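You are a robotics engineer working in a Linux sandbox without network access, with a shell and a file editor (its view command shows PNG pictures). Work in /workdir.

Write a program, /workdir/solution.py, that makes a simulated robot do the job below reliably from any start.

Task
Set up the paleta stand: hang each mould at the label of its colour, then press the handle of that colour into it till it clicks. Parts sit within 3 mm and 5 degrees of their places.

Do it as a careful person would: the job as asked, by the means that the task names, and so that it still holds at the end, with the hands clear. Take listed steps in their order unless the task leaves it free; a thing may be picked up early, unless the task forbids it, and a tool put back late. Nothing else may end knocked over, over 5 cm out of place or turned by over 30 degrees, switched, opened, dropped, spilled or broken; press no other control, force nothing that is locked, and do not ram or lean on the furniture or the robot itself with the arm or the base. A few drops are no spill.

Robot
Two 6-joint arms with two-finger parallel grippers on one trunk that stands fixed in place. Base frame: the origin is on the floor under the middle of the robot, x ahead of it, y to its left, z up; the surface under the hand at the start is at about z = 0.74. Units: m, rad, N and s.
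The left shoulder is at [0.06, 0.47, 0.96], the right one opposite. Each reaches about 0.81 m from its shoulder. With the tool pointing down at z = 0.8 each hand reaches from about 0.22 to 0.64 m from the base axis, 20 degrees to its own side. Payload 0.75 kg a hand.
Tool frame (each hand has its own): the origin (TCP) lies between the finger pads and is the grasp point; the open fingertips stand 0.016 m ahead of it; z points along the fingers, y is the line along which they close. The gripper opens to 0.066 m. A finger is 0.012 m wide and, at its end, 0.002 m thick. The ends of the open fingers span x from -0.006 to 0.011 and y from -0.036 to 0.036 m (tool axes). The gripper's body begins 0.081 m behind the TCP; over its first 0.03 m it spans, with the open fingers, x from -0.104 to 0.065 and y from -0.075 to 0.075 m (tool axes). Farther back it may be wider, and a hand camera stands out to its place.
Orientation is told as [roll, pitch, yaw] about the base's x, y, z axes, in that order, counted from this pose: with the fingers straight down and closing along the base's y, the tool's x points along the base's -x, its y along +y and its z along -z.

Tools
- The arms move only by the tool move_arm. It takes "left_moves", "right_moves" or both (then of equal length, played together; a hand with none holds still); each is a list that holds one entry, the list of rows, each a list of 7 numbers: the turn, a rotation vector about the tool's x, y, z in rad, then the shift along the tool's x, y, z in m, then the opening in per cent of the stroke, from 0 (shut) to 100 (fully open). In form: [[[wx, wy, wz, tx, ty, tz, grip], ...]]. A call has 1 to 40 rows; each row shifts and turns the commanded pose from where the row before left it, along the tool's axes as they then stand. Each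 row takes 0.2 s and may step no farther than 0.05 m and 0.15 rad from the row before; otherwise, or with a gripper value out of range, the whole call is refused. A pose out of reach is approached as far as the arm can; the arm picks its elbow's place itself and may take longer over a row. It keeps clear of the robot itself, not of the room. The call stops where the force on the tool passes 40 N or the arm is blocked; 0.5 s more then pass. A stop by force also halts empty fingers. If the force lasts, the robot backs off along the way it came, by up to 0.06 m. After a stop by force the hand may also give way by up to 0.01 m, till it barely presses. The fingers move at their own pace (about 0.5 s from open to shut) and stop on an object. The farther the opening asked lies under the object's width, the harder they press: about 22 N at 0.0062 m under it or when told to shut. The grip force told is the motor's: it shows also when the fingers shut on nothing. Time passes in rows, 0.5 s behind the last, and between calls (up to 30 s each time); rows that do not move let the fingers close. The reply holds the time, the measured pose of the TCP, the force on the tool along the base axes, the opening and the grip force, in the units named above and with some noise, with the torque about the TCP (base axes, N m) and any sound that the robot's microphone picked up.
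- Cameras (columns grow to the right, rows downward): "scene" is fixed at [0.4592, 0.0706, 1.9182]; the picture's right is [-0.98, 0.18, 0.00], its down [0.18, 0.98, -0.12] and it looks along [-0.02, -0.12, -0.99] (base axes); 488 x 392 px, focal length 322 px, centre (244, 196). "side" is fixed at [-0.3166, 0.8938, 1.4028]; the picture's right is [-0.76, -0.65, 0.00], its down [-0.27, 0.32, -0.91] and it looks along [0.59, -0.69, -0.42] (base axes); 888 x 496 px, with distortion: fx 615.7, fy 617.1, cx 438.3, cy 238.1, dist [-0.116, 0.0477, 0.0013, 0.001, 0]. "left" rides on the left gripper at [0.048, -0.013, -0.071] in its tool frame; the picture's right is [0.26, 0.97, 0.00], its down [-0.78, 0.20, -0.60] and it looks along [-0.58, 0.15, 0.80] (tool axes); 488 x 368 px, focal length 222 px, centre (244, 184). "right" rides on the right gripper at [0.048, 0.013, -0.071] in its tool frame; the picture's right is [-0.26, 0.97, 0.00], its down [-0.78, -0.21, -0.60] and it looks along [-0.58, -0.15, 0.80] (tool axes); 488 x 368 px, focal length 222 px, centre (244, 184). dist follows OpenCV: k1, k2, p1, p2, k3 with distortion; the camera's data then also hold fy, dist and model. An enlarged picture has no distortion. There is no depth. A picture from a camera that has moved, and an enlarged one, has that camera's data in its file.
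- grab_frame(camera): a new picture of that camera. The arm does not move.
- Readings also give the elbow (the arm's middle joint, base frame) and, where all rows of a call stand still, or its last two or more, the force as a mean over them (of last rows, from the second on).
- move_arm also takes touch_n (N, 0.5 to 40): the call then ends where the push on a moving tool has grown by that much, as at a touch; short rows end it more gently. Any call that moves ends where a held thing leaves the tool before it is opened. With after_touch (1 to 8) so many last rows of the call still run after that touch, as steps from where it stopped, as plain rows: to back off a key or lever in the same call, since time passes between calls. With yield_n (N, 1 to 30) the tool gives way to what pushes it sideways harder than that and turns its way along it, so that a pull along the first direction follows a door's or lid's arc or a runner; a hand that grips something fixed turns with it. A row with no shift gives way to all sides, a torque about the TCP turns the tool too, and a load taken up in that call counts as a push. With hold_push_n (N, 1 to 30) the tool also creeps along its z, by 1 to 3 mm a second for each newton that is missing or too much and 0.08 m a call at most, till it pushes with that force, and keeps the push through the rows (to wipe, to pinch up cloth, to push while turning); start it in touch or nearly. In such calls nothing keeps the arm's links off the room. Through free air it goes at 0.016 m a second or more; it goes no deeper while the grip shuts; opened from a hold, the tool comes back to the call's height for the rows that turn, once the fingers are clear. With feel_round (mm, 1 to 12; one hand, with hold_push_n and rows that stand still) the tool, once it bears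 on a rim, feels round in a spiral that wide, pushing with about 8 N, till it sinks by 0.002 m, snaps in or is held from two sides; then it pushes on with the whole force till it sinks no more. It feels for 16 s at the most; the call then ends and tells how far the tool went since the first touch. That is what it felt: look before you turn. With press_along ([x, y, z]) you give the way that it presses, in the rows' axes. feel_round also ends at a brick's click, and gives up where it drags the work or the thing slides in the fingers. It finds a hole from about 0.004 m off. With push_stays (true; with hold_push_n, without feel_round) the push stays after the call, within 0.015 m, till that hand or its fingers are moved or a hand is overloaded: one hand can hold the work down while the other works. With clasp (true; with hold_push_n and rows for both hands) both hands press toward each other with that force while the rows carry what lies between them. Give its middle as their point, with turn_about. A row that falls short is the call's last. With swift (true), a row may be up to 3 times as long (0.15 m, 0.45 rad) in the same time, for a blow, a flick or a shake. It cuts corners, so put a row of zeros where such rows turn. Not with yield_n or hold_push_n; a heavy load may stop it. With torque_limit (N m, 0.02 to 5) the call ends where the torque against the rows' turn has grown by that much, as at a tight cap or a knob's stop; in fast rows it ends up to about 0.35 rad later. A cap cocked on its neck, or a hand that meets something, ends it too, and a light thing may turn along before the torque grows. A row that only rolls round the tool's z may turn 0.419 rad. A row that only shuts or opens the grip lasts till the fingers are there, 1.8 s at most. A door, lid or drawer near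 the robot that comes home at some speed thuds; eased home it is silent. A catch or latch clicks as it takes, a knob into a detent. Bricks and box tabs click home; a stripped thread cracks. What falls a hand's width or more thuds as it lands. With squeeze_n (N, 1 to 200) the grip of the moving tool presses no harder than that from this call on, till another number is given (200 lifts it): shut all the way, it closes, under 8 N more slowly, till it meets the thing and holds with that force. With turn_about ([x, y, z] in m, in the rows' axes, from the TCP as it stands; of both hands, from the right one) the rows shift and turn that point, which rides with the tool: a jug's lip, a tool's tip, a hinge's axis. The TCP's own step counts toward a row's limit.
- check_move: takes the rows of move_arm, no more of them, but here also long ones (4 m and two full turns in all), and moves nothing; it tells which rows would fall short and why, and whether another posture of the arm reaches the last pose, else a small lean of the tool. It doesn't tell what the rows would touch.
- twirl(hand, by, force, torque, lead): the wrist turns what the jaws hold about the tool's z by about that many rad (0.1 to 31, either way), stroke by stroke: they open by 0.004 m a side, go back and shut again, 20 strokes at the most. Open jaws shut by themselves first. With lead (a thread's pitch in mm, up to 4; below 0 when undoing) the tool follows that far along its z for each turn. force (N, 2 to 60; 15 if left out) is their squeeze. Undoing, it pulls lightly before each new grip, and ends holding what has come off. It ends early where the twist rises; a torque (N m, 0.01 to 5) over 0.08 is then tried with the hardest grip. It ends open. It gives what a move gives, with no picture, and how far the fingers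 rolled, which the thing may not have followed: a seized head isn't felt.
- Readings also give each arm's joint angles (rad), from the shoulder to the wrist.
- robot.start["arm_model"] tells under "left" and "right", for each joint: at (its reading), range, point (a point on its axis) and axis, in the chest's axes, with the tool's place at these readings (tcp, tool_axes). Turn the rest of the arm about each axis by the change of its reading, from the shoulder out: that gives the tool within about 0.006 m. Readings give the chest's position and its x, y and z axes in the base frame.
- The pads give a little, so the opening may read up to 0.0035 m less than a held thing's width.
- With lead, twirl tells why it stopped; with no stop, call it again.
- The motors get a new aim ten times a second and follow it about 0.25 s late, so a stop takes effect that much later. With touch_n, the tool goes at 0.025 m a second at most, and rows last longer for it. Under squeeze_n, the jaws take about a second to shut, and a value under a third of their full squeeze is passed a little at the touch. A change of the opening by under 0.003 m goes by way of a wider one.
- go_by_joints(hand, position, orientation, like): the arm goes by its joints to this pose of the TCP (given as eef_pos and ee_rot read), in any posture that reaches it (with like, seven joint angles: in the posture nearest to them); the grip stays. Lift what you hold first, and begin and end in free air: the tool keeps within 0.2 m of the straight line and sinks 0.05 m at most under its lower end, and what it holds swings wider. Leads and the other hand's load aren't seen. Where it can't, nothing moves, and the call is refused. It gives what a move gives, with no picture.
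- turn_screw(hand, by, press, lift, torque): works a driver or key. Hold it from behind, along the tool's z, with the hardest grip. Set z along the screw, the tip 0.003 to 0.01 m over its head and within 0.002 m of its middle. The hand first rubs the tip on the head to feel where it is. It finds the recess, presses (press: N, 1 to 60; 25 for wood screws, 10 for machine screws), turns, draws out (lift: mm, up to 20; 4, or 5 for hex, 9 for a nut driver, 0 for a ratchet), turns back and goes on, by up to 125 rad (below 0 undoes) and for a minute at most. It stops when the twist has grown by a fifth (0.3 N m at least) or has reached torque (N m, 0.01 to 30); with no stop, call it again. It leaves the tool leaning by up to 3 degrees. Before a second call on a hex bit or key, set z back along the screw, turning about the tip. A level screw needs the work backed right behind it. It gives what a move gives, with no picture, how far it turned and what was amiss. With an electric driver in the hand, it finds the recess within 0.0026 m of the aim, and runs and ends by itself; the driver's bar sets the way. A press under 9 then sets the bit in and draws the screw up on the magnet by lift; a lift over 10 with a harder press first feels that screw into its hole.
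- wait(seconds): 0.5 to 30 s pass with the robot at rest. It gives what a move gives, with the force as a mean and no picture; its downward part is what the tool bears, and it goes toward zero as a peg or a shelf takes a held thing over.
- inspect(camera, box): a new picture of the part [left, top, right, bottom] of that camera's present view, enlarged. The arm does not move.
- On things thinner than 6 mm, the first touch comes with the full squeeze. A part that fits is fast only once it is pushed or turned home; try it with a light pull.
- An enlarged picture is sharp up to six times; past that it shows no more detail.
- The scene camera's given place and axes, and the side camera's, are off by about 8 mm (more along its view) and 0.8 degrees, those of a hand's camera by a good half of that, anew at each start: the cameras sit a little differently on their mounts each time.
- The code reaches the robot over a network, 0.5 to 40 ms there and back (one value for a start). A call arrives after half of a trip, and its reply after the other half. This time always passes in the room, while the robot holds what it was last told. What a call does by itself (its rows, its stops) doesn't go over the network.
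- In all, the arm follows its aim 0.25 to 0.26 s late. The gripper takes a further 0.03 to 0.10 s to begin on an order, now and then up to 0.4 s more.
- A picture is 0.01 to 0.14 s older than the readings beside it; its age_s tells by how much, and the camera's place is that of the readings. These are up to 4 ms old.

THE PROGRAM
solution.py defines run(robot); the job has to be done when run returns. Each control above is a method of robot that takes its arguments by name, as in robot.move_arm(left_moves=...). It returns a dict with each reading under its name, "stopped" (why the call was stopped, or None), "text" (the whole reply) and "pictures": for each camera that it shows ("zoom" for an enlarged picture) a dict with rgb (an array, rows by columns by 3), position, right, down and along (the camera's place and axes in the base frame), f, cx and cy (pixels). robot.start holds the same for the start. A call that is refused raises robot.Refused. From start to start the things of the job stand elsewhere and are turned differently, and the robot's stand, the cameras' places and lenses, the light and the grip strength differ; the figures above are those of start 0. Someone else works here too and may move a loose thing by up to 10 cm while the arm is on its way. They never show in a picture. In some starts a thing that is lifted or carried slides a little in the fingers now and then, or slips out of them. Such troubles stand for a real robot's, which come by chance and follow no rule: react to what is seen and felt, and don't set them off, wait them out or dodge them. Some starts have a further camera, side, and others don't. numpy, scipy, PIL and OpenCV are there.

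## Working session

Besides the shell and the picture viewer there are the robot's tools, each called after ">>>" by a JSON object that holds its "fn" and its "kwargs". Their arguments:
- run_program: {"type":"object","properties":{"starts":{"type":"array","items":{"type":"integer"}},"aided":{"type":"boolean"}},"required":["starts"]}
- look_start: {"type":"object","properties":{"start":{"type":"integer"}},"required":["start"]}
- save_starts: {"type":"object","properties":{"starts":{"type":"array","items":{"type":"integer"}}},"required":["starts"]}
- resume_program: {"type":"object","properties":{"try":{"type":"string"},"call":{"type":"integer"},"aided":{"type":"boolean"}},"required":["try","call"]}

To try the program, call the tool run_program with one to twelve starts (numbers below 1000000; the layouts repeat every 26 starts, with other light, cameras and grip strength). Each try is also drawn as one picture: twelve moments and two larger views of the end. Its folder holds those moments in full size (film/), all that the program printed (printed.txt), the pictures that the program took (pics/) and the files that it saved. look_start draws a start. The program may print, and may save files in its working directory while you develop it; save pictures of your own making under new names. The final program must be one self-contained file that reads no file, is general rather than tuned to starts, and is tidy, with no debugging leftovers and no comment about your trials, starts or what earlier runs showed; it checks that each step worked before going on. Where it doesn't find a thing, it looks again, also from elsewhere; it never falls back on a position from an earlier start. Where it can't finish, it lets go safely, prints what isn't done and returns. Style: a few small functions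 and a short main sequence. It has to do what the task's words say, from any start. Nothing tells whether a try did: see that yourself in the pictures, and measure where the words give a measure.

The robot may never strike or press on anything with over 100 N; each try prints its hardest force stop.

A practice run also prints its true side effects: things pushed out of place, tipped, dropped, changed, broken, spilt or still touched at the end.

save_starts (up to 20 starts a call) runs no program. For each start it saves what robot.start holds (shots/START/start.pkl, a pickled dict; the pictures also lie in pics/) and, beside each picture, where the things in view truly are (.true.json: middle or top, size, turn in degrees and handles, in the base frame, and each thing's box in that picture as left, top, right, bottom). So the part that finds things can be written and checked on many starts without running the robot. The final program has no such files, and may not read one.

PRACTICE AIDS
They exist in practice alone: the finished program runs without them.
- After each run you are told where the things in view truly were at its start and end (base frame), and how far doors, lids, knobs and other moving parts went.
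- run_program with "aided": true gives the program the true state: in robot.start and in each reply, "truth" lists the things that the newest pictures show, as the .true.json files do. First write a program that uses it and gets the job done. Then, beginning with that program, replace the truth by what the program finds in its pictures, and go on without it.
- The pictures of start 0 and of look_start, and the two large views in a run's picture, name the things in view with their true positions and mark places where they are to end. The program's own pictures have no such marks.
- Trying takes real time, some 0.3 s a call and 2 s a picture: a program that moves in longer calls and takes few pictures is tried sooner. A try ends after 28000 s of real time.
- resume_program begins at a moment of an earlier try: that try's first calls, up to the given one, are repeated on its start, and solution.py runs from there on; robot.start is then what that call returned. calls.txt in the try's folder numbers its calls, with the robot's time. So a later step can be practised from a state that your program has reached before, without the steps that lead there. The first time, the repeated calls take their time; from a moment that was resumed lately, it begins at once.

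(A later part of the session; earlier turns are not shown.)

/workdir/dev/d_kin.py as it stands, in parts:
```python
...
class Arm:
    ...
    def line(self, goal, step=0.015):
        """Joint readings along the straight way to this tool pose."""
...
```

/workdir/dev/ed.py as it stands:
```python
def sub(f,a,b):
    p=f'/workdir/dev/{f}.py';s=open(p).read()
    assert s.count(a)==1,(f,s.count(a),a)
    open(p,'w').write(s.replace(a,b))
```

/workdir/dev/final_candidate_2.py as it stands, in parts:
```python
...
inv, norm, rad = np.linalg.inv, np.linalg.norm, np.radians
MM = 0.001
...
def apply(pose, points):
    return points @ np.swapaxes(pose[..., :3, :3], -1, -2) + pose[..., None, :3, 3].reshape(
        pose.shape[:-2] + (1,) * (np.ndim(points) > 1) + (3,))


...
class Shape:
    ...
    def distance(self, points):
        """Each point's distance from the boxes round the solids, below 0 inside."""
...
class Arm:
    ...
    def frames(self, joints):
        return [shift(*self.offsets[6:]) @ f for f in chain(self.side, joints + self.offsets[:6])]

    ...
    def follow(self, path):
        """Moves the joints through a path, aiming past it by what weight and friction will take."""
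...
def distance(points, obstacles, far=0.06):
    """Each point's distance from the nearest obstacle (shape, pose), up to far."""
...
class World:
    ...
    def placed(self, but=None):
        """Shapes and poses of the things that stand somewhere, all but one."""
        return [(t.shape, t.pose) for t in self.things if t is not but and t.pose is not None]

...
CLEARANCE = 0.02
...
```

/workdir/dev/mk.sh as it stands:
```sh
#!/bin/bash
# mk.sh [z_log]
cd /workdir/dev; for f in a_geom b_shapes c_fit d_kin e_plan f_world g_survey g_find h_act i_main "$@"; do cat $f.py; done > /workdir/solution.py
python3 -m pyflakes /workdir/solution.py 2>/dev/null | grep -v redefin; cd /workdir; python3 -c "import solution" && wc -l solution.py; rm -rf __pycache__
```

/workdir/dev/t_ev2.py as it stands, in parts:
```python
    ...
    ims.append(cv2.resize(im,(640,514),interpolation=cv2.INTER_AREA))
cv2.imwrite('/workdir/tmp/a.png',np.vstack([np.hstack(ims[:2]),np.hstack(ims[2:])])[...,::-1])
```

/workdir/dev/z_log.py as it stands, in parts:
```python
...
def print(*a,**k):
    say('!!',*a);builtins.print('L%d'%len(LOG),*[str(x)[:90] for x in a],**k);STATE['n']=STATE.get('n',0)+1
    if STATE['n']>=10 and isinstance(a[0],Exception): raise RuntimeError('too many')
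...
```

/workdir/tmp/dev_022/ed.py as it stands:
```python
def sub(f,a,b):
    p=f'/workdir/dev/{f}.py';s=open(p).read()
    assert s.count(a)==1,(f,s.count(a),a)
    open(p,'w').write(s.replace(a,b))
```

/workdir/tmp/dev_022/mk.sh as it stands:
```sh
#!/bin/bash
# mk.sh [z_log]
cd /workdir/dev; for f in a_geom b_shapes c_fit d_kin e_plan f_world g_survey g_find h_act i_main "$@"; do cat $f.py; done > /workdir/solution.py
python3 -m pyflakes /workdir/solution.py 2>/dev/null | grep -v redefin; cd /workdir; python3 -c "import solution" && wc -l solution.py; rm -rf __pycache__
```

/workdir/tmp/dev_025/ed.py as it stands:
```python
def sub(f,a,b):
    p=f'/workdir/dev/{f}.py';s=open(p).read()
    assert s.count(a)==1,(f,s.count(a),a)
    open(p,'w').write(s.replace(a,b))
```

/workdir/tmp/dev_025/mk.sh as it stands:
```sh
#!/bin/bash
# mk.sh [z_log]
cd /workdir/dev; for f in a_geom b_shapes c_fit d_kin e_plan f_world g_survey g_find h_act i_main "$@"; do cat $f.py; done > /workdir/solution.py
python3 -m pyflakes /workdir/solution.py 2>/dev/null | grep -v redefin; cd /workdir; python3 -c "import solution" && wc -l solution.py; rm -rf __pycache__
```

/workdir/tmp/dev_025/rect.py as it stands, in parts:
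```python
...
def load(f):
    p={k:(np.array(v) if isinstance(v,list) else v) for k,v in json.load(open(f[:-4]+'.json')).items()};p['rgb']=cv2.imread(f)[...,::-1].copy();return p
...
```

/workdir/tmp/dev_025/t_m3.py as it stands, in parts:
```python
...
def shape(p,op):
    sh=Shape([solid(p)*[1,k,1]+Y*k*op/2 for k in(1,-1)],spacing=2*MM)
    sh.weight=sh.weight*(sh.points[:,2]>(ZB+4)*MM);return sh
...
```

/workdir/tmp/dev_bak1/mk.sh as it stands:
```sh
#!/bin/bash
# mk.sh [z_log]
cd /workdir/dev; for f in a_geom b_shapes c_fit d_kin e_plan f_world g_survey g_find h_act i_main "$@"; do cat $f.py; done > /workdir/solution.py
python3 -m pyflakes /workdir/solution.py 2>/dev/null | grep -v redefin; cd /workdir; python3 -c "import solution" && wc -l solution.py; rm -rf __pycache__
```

View /workdir/runs/051_start2040/film.png

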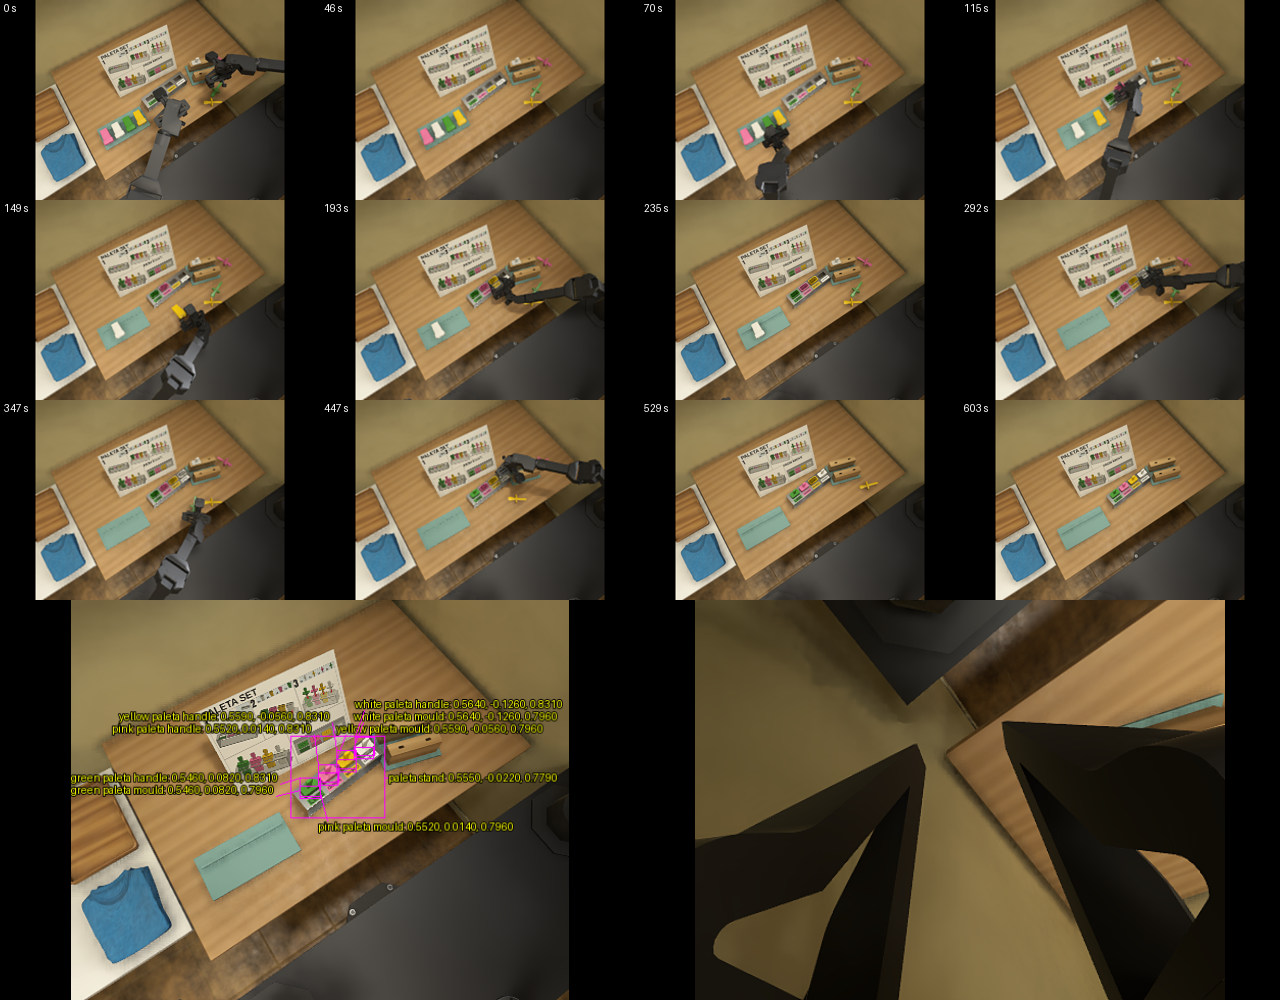

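```bash
cd /workdir; ls runs/051_start2040/pics | grep png | grep -v zoom | awk -F_ '$1<=230{printf "%s%s ",$1,substr($2,1,1)}'; echo; grep -n inspect runs/051_start2040/calls.txt | awk '{split($1,a,":"); if (a[1]!=p+1) printf "survey at call %s (%s s)\n",a[1],$2; p=a[1]}'
```

```text
000l 000r 000s 000s 006s 017l 022r 025r 030l 033l 037l 040l 044l 047l 049l 051l 056l 062l 065l 067l 071l 075l 078l 081l 083l 087l 093l 099l 102l 104l 107l 110l 114l 116l 118s 126l 128l 131l 134l 138l 141l 146r 148r 151r 154r 157r 160r 162r 165r 170r 177r 182l 184l 187l 190l 193l 196l 198l 203l 209l 212s 221l 223l 225l 228l 
survey at call 6 (8.0 s)
survey at call 104 (141.4 s)
survey at call 190 (234.8 s)
survey at call 262 (311.4 s)
survey at call 333 (380.5 s)
survey at call 348 (401.4 s)
survey at call 481 (529.0 s)
survey at call 552 (603.0 s)
```

```bash
cd /workdir/runs/051_start2040; ls film; python3 - <<'EOF'
import cv2,glob,numpy as np
fs=sorted(glob.glob('film/*'))[:8]
ims=[cv2.imread(f) for f in fs];print(ims[0].shape)
h,w=ims[0].shape[:2]
t=[cv2.resize(i[int(h*.25):int(h*.72),int(w*.25):int(w*.72)],(320,257),interpolation=cv2.INTER_CUBIC) for i in ims]
for i,f in zip(t,fs):
    cv2.putText(i,f[5:-4],(3,14),0,.5,(255,255,255),1);cv2.line(i,(122,100),(122,200),(0,0,255),1)
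cv2.imwrite('/workdir/tmp/a.png',np.vstack([np.hstack(t[:4]),np.hstack(t[4:])]))
EOF
```

```text
00_0s.png
01_46s.png
02_70s.png
03_115s.png
04_149s.png
05_193s.png
06_235s.png
07_292s.png
08_347s.png
09_447s.png
10_529s.png
11_603s.png
(400, 640, 3)
```

View /workdir/tmp/a.png

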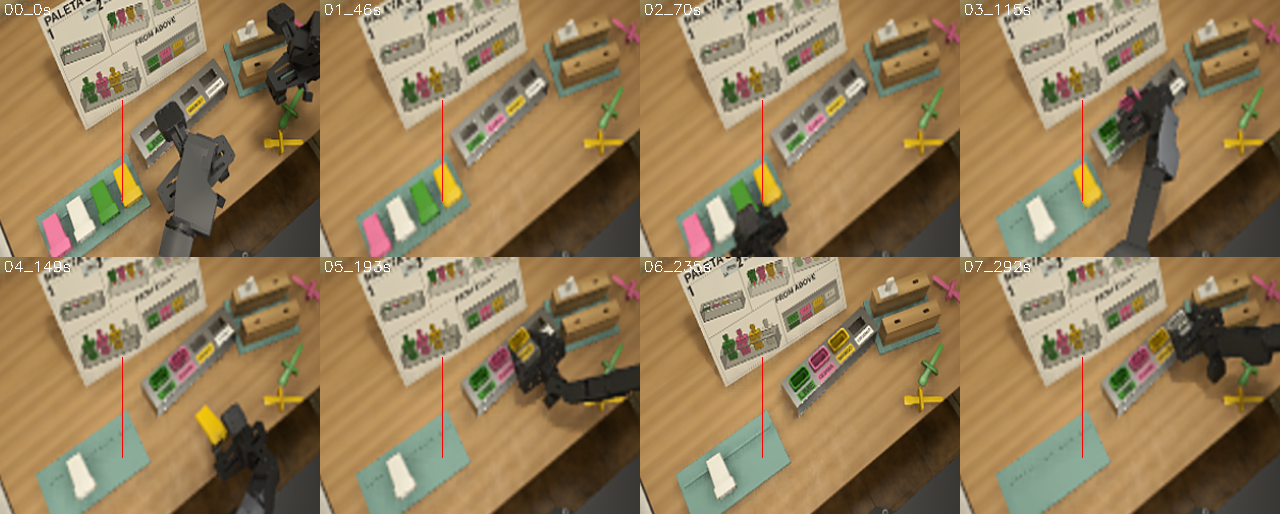

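```bash
cd /workdir/runs/051_start2040; sed -n 74,104p calls.txt | tr '\n' ';'; python3 - <<'EOF'
import cv2,glob,json,numpy as np
np.set_printoptions(precision=3,suppress=True)
ns=['093','099','102','104','107','110','114','116']
t=[]
for n in ns:
    i=cv2.imread(f'pics/{n}_left.png');j=json.load(open(f'pics/{n}_left.json'))
    print(n,np.array(j['position']),np.array(j['along']))
    i=cv2.resize(((i/255)**.75*255).astype('u1'),(366,276),interpolation=cv2.INTER_AREA);cv2.putText(i,n,(3,14),0,.5,(255,255,255),1);t.append(i)
cv2.imwrite('/workdir/tmp/a.png',np.vstack([np.hstack(t[:4]),np.hstack(t[4:])]))
EOF
```

```text
74 112.2 s move_arm;75 112.2 s grab_frame;76 113.2 s move_arm;77 113.9 s move_arm;78 114.7 s move_arm;79 115.4 s move_arm;80 115.4 s grab_frame;81 116.4 s move_arm;82 117.1 s move_arm;83 117.8 s move_arm;84 119.6 s move_arm;85 120.7 s move_arm;86 120.7 s grab_frame;87 127.6 s move_arm;88 127.7 s grab_frame;89 129.1 s move_arm;90 129.1 s grab_frame;91 130.2 s move_arm;92 130.9 s move_arm;93 130.9 s grab_frame;94 131.8 s move_arm;95 132.5 s move_arm;96 132.5 s grab_frame;97 134.2 s move_arm;98 135.4 s move_arm;99 135.4 s grab_frame;100 138.5 s move_arm;101 138.5 s grab_frame;102 141.4 s move_arm;103 141.4 s grab_frame;104 141.4 s inspect;093 [0.533 0.058 0.954] [ 0.058 -0.13  -0.99 ]
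099 [0.51  0.054 0.958] [ 0.056 -0.114 -0.992]
102 [0.372 0.222 0.986] [ 0.773  0.13  -0.621]
104 [0.388 0.223 0.866] [ 0.772  0.132 -0.622]
107 [0.393 0.222 0.843] [ 0.77   0.135 -0.624]
110 [0.396 0.219 0.828] [ 0.77   0.131 -0.624]
114 [0.398 0.219 0.863] [ 0.772  0.13  -0.622]
116 [0.332 0.003 0.874] [ 0.577  0.439 -0.689]
```

View /workdir/tmp/a.png

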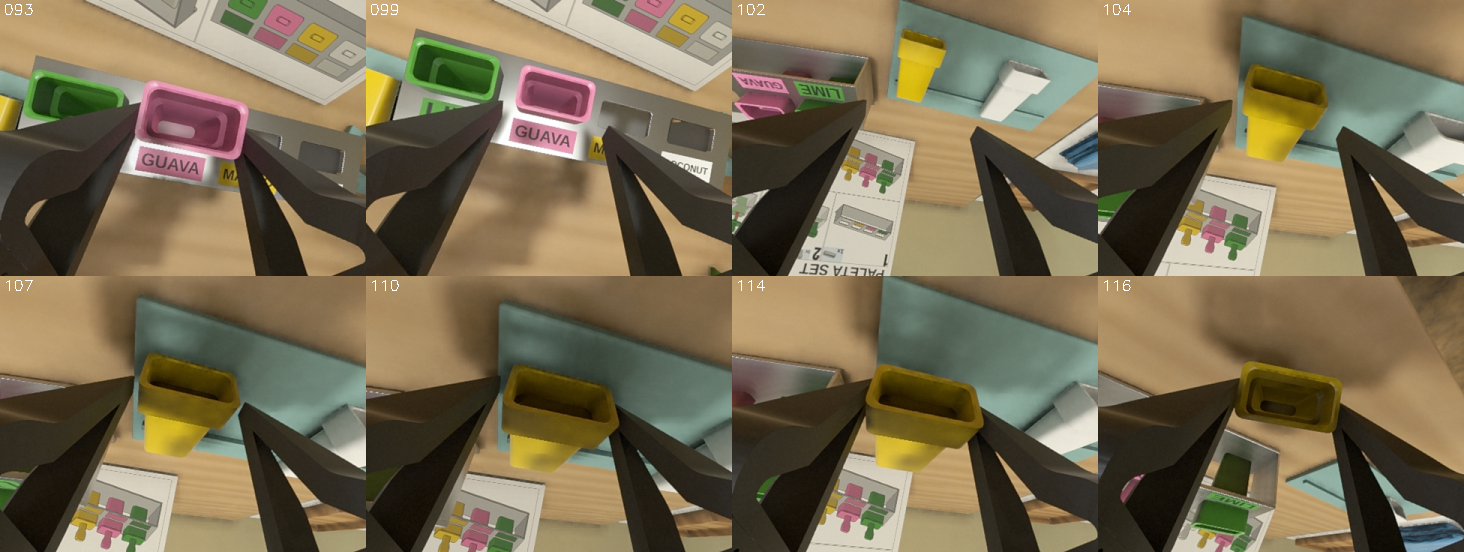

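```bash
cd /workdir/dev; python3 - <<'EOF'
from ed import sub
sub('h_act','''    Near its two ends the way may be as tight as they are.
''','''    Near its two ends the way may be as tight as they are. A load may swing, so it gets a wider berth if it can.
''')
sub('h_act','''    @functools.lru_cache(None)
    def free(a, b, widening):
        joints = np.linspace(a, b, 2 + int(abs(np.subtract(b, a)) @ [35, 35, 30, 12, 14, 8]))
        points = arm.frames(joints)[-1][:, :3, 3]
        away = norm(points[:, None] - tips, axis=2)
''','''    def berth(joints):
        return distance(apply(arm.frames(joints)[-1], load), world.placed()).min(1, initial=np.inf)

    @functools.lru_cache(None)
    def free(a, b, widening, wide):
        joints = np.linspace(a, b, 2 + int(abs(np.subtract(b, a)) @ [35, 35, 30, 12, 14, 8]))
        points = arm.frames(joints)[-1][:, :3, 3]
        away = norm(points[:, None] - tips, axis=2)
        if wide and (berth(joints) < np.minimum((berth(ends) - MM + widening * away).min(1), 2.5 * CLEARANCE)).any():
            return False
''')
sub('h_act','''    for widening, size in itertools.product((0.2, 0.1, 0.05), (0.4, 0.7, 1)):
''','''    for demands, size in itertools.product(((0.2, bool(arm.load)), (0.2, False), (0.1, False), (0.05, False)), (0.4, 0.7, 1)):
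''')
sub('h_act','free(*leg, widening)','free(*leg, *demands)')
sub('d_kin','''        """Follows a long path, at whose end the friction is no longer what it was."""''','''        """Follows a long path, pausing at its corners. At its end the friction is no longer what it was."""''')
sub('d_kin','''        self.bias *= 0
        self.follow(path)''','''        self.bias *= 0
        self.follow(np.repeat(path, 2, axis=0)[:-1])''')
EOF
./mk.sh z_log
```

```text
1849 solution.py
```

>>> {"fn": "run_program", "kwargs": {"starts": [2040,2042,2046,2048,2050,1021], "aided": true}}

```text
start 2040: the program ran to its end; ended at 553 s after 483 calls; force stops 0; side effects: none; picture: runs/052_start2040/film.png
truly, at the start (base frame, m): paleta stand middle [0.553, 0.013, 0.779], turned -86.0 degrees; green paleta mould middle [0.495, 0.3, 0.765], turned -93.0 degrees; pink paleta mould middle [0.502, 0.444, 0.765], turned -93.0 degrees; yellow paleta mould middle [0.492, 0.228, 0.765], turned -93.0 degrees; white paleta mould middle [0.498, 0.372, 0.765], turned -93.0 degrees; green paleta handle middle [0.383, -0.277, 0.758], turned -159.0 degrees; pink paleta handle middle [0.513, -0.449, 0.758], turned -59.0 degrees; yellow paleta handle middle [0.329, -0.203, 0.756], turned -31.0 degrees; white paleta handle middle [0.586, -0.251, 0.816], turned -106.0 degrees; handle holder middle [0.535, -0.284, 0.78], turned -106.0 degrees; mould board middle [0.497, 0.336, 0.748], turned -93.0 degrees
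truly, at the end (base frame, m): paleta stand middle [0.553, 0.013, 0.779], turned -86.0 degrees; green paleta mould middle [0.546, 0.117, 0.796], turned 94.0 degrees; pink paleta mould middle [0.549, 0.047, 0.796], turned 94.0 degrees; yellow paleta mould middle [0.555, -0.021, 0.796], turned 94.0 degrees; white paleta mould middle [0.561, -0.091, 0.796], turned 94.0 degrees; green paleta handle middle [0.546, 0.117, 0.831], turned 94.0 degrees; pink paleta handle middle [0.549, 0.047, 0.831], turned -85.0 degrees; yellow paleta handle middle [0.555, -0.021, 0.831], turned -86.0 degrees; white paleta handle middle [0.561, -0.091, 0.831], turned -85.0 degrees
L31 the yellow mould has slid in the fingers
L118 the white handle has slid in the fingers
L122 the white handle has slid in the fingers
L128 the white handle is not where it was
gml-3 pml-6 yml-8> ymr-4 wml-7> wmr-3 ghr-7> ghl-1 phr-8> phl1 yhr-2 whr2 whr-2 | looks 142 cpu 142 real 1156

start 2042: the program ran to its end; ended at 564 s after 483 calls; force stops 0; side effects: none; picture: runs/052_start2042/film.png
truly, at the start (base frame, m): paleta stand middle [0.529, -0.142, 0.779], turned -85.0 degrees; green paleta mould middle [0.517, 0.142, 0.765], turned -92.0 degrees; pink paleta mould middle [0.522, 0.286, 0.765], turned -92.0 degrees; yellow paleta mould middle [0.515, 0.07, 0.765], turned -92.0 degrees; white paleta mould middle [0.52, 0.214, 0.765], turned -92.0 degrees; green paleta handle middle [0.517, -0.571, 0.796], turned -160.0 degrees; pink paleta handle middle [0.603, -0.455, 0.753], turned -121.0 degrees; yellow paleta handle middle [0.378, -0.425, 0.796], turned -59.0 degrees; white paleta handle middle [0.552, -0.352, 0.758], turned 4.0 degrees; handle holder middle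 [0.486, -0.471, 0.78], turned -65.0 degrees; mould board middle [0.519, 0.178, 0.748], turned -92.0 degrees
truly, at the end (base frame, m): paleta stand middle [0.529, -0.141, 0.779], turned -85.0 degrees; green paleta mould middle [0.519, -0.037, 0.796], turned 96.0 degrees; pink paleta mould middle [0.526, -0.106, 0.796], turned 95.0 degrees; yellow paleta mould middle [0.533, -0.176, 0.796], turned 96.0 degrees; white paleta mould middle [0.54, -0.245, 0.796], turned 96.0 degrees; green paleta handle middle [0.519, -0.037, 0.831], turned -84.0 degrees; pink paleta handle middle [0.526, -0.106, 0.831], turned 95.0 degrees; yellow paleta handle middle [0.533, -0.176, 0.831], turned 96.0 degrees; white paleta handle middle [0.54, -0.245, 0.831], turned 96.0 degrees
L106 the yellow handle is not where it was
gml-7> gmr-1 yml-6> ymr-0 wml-10> wmr-4 pml-7> pmr-4 ghr2 phr-9 yhr2 whr-8> whr-1 yhr2 | looks 140 cpu 132 real 1077

start 2046: the program ran to its end; ended at 864 s after 672 calls; force stops 0; side effects: none; picture: runs/052_start2046/film.png
truly, at the start (base frame, m): paleta stand middle [0.383, -0.163, 0.779], turned -64.0 degrees; green paleta mould middle [0.379, 0.14, 0.765], turned -68.0 degrees; pink paleta mould middle [0.325, 0.274, 0.765], turned -68.0 degrees; yellow paleta mould middle [0.406, 0.073, 0.765], turned -68.0 degrees; white paleta mould middle [0.352, 0.207, 0.765], turned -68.0 degrees; green paleta handle middle [0.291, -0.515, 0.816], turned -95.0 degrees; pink paleta handle middle [0.457, -0.55, 0.756], turned -8.0 degrees; yellow paleta handle middle [0.299, -0.426, 0.816], turned -95.0 degrees; white paleta handle middle [0.449, -0.455, 0.756], turned 136.0 degrees; handle holder middle [0.335, -0.474, 0.78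], turned -95.0 degrees; mould board middle [0.366, 0.174, 0.748], turned -68.0 degrees; paleta leaflet middle [0.637, -0.164, 0.873], turned -90.0 degrees
truly, at the end (base frame, m): paleta stand middle [0.383, -0.163, 0.779], turned -64.0 degrees; green paleta mould middle [0.336, -0.069, 0.796], turned 116.0 degrees; pink paleta mould middle [0.367, -0.131, 0.796], turned 116.0 degrees; yellow paleta mould middle [0.397, -0.195, 0.796], turned -64.0 degrees; white paleta mould middle [0.429, -0.257, 0.796], turned -64.0 degrees; green paleta handle middle [0.336, -0.069, 0.831], turned -64.0 degrees; pink paleta handle middle [0.367, -0.131, 0.831], turned -64.0 degrees; yellow paleta handle middle [0.397, -0.195, 0.831], turned -64.0 degrees; white paleta handle middle [0.429, -0.257, 0.831], turned 116.0 degrees; handle holder middle [0.335, -0.474, 0.78], turned -95.0 degrees; folded blue t-shirt middle [0.393, 0.548, 0.771], turned -89.0 degrees; folded blue t-shirt middle [0.397, 0.541, 0.75], turned -91.0 degrees
L8 the right arm was stopped: stopped in row 3 (right hand): the held thing left the tool; th
L142 the right arm was stopped: stopped in row 9 (right hand): the held thing left the tool; th
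ymr-10 wml-15> wmr-6> wmr-2 ymr-13> ymr-4 gmr-9> gmr-1 pml-18> pml-18> pml-18> pml-18> pml-18> pml-17> pmr-9> pmr-5 pmr-6> pmr-1 ghr2 phr-7> phr1 yhr2 whr-7> whr1 | looks 217 cpu 284 real 1666

start 2048: the program ran to its end; ended at 564 s after 447 calls; force stops 0; side effects: none; picture: runs/052_start2048/film.png
truly, at the start (base frame, m): paleta stand middle [0.548, -0.041, 0.779], turned -93.0 degrees; green paleta mould middle [0.511, 0.25, 0.765], turned -87.0 degrees; pink paleta mould middle [0.503, 0.394, 0.765], turned -87.0 degrees; yellow paleta mould middle [0.514, 0.178, 0.765], turned -87.0 degrees; white paleta mould middle [0.507, 0.322, 0.765], turned -87.0 degrees; green paleta handle middle [0.442, -0.44, 0.796], turned 109.0 degrees; pink paleta handle middle [0.596, -0.455, 0.764], turned -83.0 degrees; yellow paleta handle middle [0.372, -0.364, 0.758], turned -16.0 degrees; white paleta handle middle [0.573, -0.211, 0.763], turned 168.0 degrees; mould board middle [0.509, 0.286, 0.748], turned -87.0 degrees; handle holder middle [0.514, -0.355, 0.78], turned -85.0 degrees
truly, at the end (base frame, m): paleta stand middle [0.548, -0.041, 0.779], turned -93.0 degrees; green paleta mould middle [0.554, 0.063, 0.796], turned 87.0 degrees; pink paleta mould middle [0.55, -0.005, 0.796], turned 87.0 degrees; yellow paleta mould middle [0.546, -0.076, 0.796], turned 87.0 degrees; white paleta mould middle [0.542, -0.145, 0.796], turned 87.0 degrees; green paleta handle middle [0.554, 0.063, 0.831], turned 87.0 degrees; pink paleta handle middle [0.55, -0.005, 0.831], turned 87.0 degrees; yellow paleta handle middle [0.546, -0.076, 0.831], turned 87.0 degrees; white paleta handle middle [0.542, -0.145, 0.831], turned -93.0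 degrees
L71 the green handle is not where it was
L102 the white handle cannot be grasped
L105 there is less room at the white handle than it seemed
L114 the white handle has slid in the fingers
gml-5 pml-8 yml-7> ymr-6 wml-7> wmr-3 ghr-4> ghl1 ghl-1 phr-3 yhr-2 whr-26> whr-20> whr2 | looks 130 cpu 175 real 1126

start 2050: the program ran to its end; ended at 599 s after 507 calls; force stops 0; side effects: none; picture: runs/052_start2050/film.png
truly, at the start (base frame, m): paleta stand middle [0.378, -0.145, 0.779], turned -100.0 degrees; green paleta mould middle [0.351, 0.146, 0.765], turned -91.0 degrees; pink paleta mould middle [0.354, 0.29, 0.765], turned -91.0 degrees; yellow paleta mould middle [0.349, 0.074, 0.765], turned -91.0 degrees; white paleta mould middle [0.353, 0.218, 0.765], turned -91.0 degrees; green paleta handle middle [0.416, -0.598, 0.758], turned 66.0 degrees; pink paleta handle middle [0.5, -0.49, 0.758], turned 132.0 degrees; yellow paleta handle middle [0.285, -0.407, 0.816], turned -84.0 degrees; white paleta handle middle [0.474, -0.324, 0.758], turned 8.0 degrees; handle holder middle [0.33, -0.448, 0.78], turned -84.0 degrees; mould board middle [0.352, 0.182, 0.748], turned -91.0 degrees; paleta leaflet middle [0.631, -0.118, 0.873], turned -90.0 degrees
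truly, at the end (base frame, m): paleta stand middle [0.378, -0.145, 0.779], turned -100.0 degrees; green paleta mould middle [0.398, -0.041, 0.796], turned 80.0 degrees; pink paleta mould middle [0.385, -0.11, 0.796], turned 80.0 degrees; yellow paleta mould middle [0.373, -0.179, 0.796], turned -100.0 degrees; white paleta mould middle [0.36, -0.248, 0.796], turned -100.0 degrees; green paleta handle middle [0.398, -0.041, 0.831], turned -100.0 degrees; pink paleta handle middle [0.385, -0.11, 0.831], turned 81.0 degrees; yellow paleta handle middle [0.373, -0.179, 0.831], turned -100.0 degrees; white paleta handle middle [0.36, -0.248, 0.831], turned -100.0 degrees; handle holder middle [0.33, -0.448, 0.78], turned -84.0 degrees; folded blue t-shirt middle [0.393, 0.548, 0.771], turned -89.0 degrees; folded blue t-shirt middle [0.397, 0.541, 0.75], turned -91.0 degrees
gml-7> gml-1 ymr-7> ymr-1 pml-14> pml-7 wml-18> wmr-9> wmr-5 ghr-6> ghr2 phr-8> phr-3 yhr2 whr-10> whr-3 | looks 160 cpu 168 real 1217

start 1021: the program ran to its end; ended at 578 s after 518 calls; force stops 0; side effects: none; picture: runs/052_start1021/film.png
truly, at the start (base frame, m): paleta stand middle [0.403, -0.06, 0.779], turned -82.0 degrees; green paleta mould middle [0.369, 0.252, 0.765], turned -80.0 degrees; pink paleta mould middle [0.345, 0.394, 0.765], turned -80.0 degrees; yellow paleta mould middle [0.381, 0.181, 0.765], turned -80.0 degrees; white paleta mould middle [0.357, 0.323, 0.765], turned -80.0 degrees; green paleta handle middle [0.296, -0.504, 0.758], turned -23.0 degrees; pink paleta handle middle [0.399, -0.497, 0.758], turned -112.0 degrees; yellow paleta handle middle [0.258, -0.305, 0.758], turned -102.0 degrees; white paleta handle middle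 [0.452, -0.3, 0.816], turned -91.0 degrees; mould board middle [0.363, 0.288, 0.748], turned -80.0 degrees; handle holder middle [0.411, -0.344, 0.78], turned -91.0 degrees; paleta leaflet middle [0.672, -0.057, 0.873], turned -100.0 degrees
truly, at the end (base frame, m): paleta stand middle [0.403, -0.06, 0.779], turned -82.0 degrees; green paleta mould middle [0.389, 0.044, 0.796], turned 98.0 degrees; pink paleta mould middle [0.399, -0.025, 0.796], turned 98.0 degrees; yellow paleta mould middle [0.408, -0.094, 0.796], turned 98.0 degrees; white paleta mould middle [0.418, -0.164, 0.796], turned 98.0 degrees; green paleta handle middle [0.389, 0.044, 0.831], turned -82.0 degrees; pink paleta handle middle [0.399, -0.025, 0.831], turned 98.0 degrees; yellow paleta handle middle [0.408, -0.094, 0.831], turned 98.0 degrees; white paleta handle middle [0.418, -0.164, 0.831], turned -82.0 degrees
L57 the pink mould has slid in the fingers
L63 the pink mould is not where it was
L126 the right arm finds no free way
gml-7> gml-1 yml-9> ymr-3 pml-10> pml-4 wml-9> wmr-3 pml-5 ghr-7> ghr1 phr-9> phr-5 yhr-8> yhr-2 whr2 | looks 160 cpu 173 real 1214
```

```bash
cd /workdir/dev; ./mk.sh; grep -l -E "leant|hardest press" ../runs/05*/log.txt
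```

```text
1764 solution.py
```

```bash
cd /workdir/dev; grep -n -E "^## (pick|lay_down|hang)|^!!|SURVEY" ../runs/052_start2046/log.txt | cut -c1-150 | head -48; grep -h -o -E "^## pick .*" ../runs/0[345]*/log.txt | awk '{m=substr($4,2)+0; if (m<-15) n++; t++} END{print n,t}'; grep -H "looks" ../runs/0[345]*/printed.txt | awk '{print NF-7, $1}' | sort -n | tail -6 | cut -c1-60
```

```text
3:L0 SURVEY [le 138/138 m138] [st 486/505 m472] [ho 211/226 m199] [bo 328/332 m326] [gm 105/113 m101] [pm 110/115 m110] [ym 101/114 m94] [wm 109/115 m
10:## pick ym r-10 w56 p67v [411.   69.9 765.2]
23:!! the right arm was stopped: stopped in row 3 (right hand): the held thing left the tool; the commanded pose is now the measured one
26:L8 SURVEY le:138/138 st:479/505 ho:208/225 bo:322/322 gm:106/113 pm:108/115 [ym 106/114 m103] wm:103/115 gh:61/61 ph:124/130 yh:63/63 wh:90/92
31:## pick wm l-15 w46 p90v> [358.2 204.7 765.5]
44:## lay_down
56:## pick wm r-6 w56 p75v> [283.9  81.8 752.7]
71:## lay_down
83:## pick wm r-2 w56 p29^ [ 630.8 -543.6  753.5]
96:## hang
112:## pick ym r-13 w46 p67v> [410.   71.5 765.4]
125:## lay_down
137:## pick ym r-4 w56 p29^ [ 626.  -544.4  753.6]
150:## hang
166:## pick gm r-9 w56 p37^> [385.  137.  765.9]
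179:## lay_down
191:## pick gm r-1 w56 p29^ [ 577.7 -455.9  753.5]
204:## hang
223:## pick pm l-18 w56 p105^> [331.3 270.7 765.8]
239:## lay_down
251:## pick pm l-18 w56 p112^> [535.  279.  752.1]
264:## lay_down
276:## pick pm l-18 w56 p52v> [506.  327.9 753.5]
289:## lay_down
301:## pick pm l-18 w56 p97^> [496.2 222.3 754.2]
314:## lay_down
326:## pick pm l-18 w56 p75v> [506.1 222.5 753.7]
339:## lay_down
351:## pick pm l-17 w56 p75^> [489.7 245.3 753.4]
364:## lay_down
376:## pick pm r-9 w56 p112v> [278.4  53.7 752.5]
390:## lay_down
402:## pick pm r-5 w56 p37^ [ 552.4 -593.3  753.2]
415:## hang
417:!! the right arm was stopped: stopped in row 9 (right hand): the held thing left the tool; the commanded pose is now the measured one
420:L142 SURVEY le:138/138 st:378/403 ho:202/225 bo:330/332 gm:98/110 [pm 83/86 m82] ym:105/107 wm:101/105 gh:61/61 ph:122/129 yh:61/62 wh:88/92
425:## pick pm r-6 w31 p105^> [ 610.8 -574.7  765.6]
440:## lay_down
452:## pick pm r-1 w31 p45^ [ 575.5 -572.1  766.5]
466:## hang
482:## pick gh r2 w24 p0v [ 294.6 -519.6  817.1]
513:## pick ph r-7 w9 p90v> [ 460.3 -555.8  756.1]
527:## lay_down
539:## pick ph r1 w9 p45^ [ 525.3 -514.9  764.3]
570:## pick yh r2 w24 p0v [ 303.  -429.8  817.6]
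604:## pick wh r-7 w9 p90v> [ 453.2 -459.5  756.4]
617:## lay_down
629:## pick wh r1 w9 p52^ [ 541.8 -561.7  764.9]
20 771
16 ../runs/052_start2050/printed.txt:gml-7>
17 ../runs/033_start81/printed.txt:gml-4
17 ../runs/050_start82/printed.txt:gml-3
18 ../runs/039_start256/printed.txt:gml-7>
21 ../runs/033_start74/printed.txt:gml-7>
24 ../runs/052_start2046/printed.txt:ymr-10
```

```bash
cd /workdir/dev; python3 - <<'EOF'
from ed import sub
sub('e_plan','onward.max() + usual.marks - 15) for other','onward.max() + usual.marks - 15 - 4 * part.picks * (other is arm)) for other')
EOF
./mk.sh; cp ../solution.py final_candidate_3.py; python3 -c "print([s%26 for s in range(3002,3028)])"; diff final_candidate_2.py final_candidate_3.py
```

```text
1764 solution.py
[12, 13, 14, 15, 16, 17, 18, 19, 20, 21, 22, 23, 24, 25, 0, 1, 2, 3, 4, 5, 6, 7, 8, 9, 10, 11]
582c582
<         """Follows a long path, at whose end the friction is no longer what it was."""
---
>         """Follows a long path, pausing at its corners. At its end the friction is no longer what it was."""
586c586
<         self.follow(path)
---
>         self.follow(np.repeat(path, 2, axis=0)[:-1])
829c829
<     by_another_rest = [(other, onward.max() + usual.marks - 15) for other, onward in direct]
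---
>     by_another_rest = [(other, onward.max() + usual.marks - 15 - 4 * part.picks * (other is arm)) for other, onward in direct]
1343c1343
<     Near its two ends the way may be as tight as they are.
---
>     Near its two ends the way may be as tight as they are. A load may swing, so it gets a wider berth if it can.
1349a1350,1352
>     def berth(joints):
>         return distance(apply(arm.frames(joints)[-1], load), world.placed()).min(1, initial=np.inf)
> 
1351c1354
<     def free(a, b, widening):
---
>     def free(a, b, widening, wide):
1354a1358,1359
>         if wide and (berth(joints) < np.minimum((berth(ends) - MM + widening * away).min(1), 2.5 * CLEARANCE)).any():
>             return False
1370c1375
<     for widening, size in itertools.product((0.2, 0.1, 0.05), (0.4, 0.7, 1)):
---
>     for demands, size in itertools.product(((0.2, bool(arm.load)), (0.2, False), (0.1, False), (0.05, False)), (0.4, 0.7, 1)):
1375c1380
<             if all(free(*leg, widening) for leg in legs[:1] + legs[:0:-1]):
---
>             if all(free(*leg, *demands) for leg in legs[:1] + legs[:0:-1]):
```

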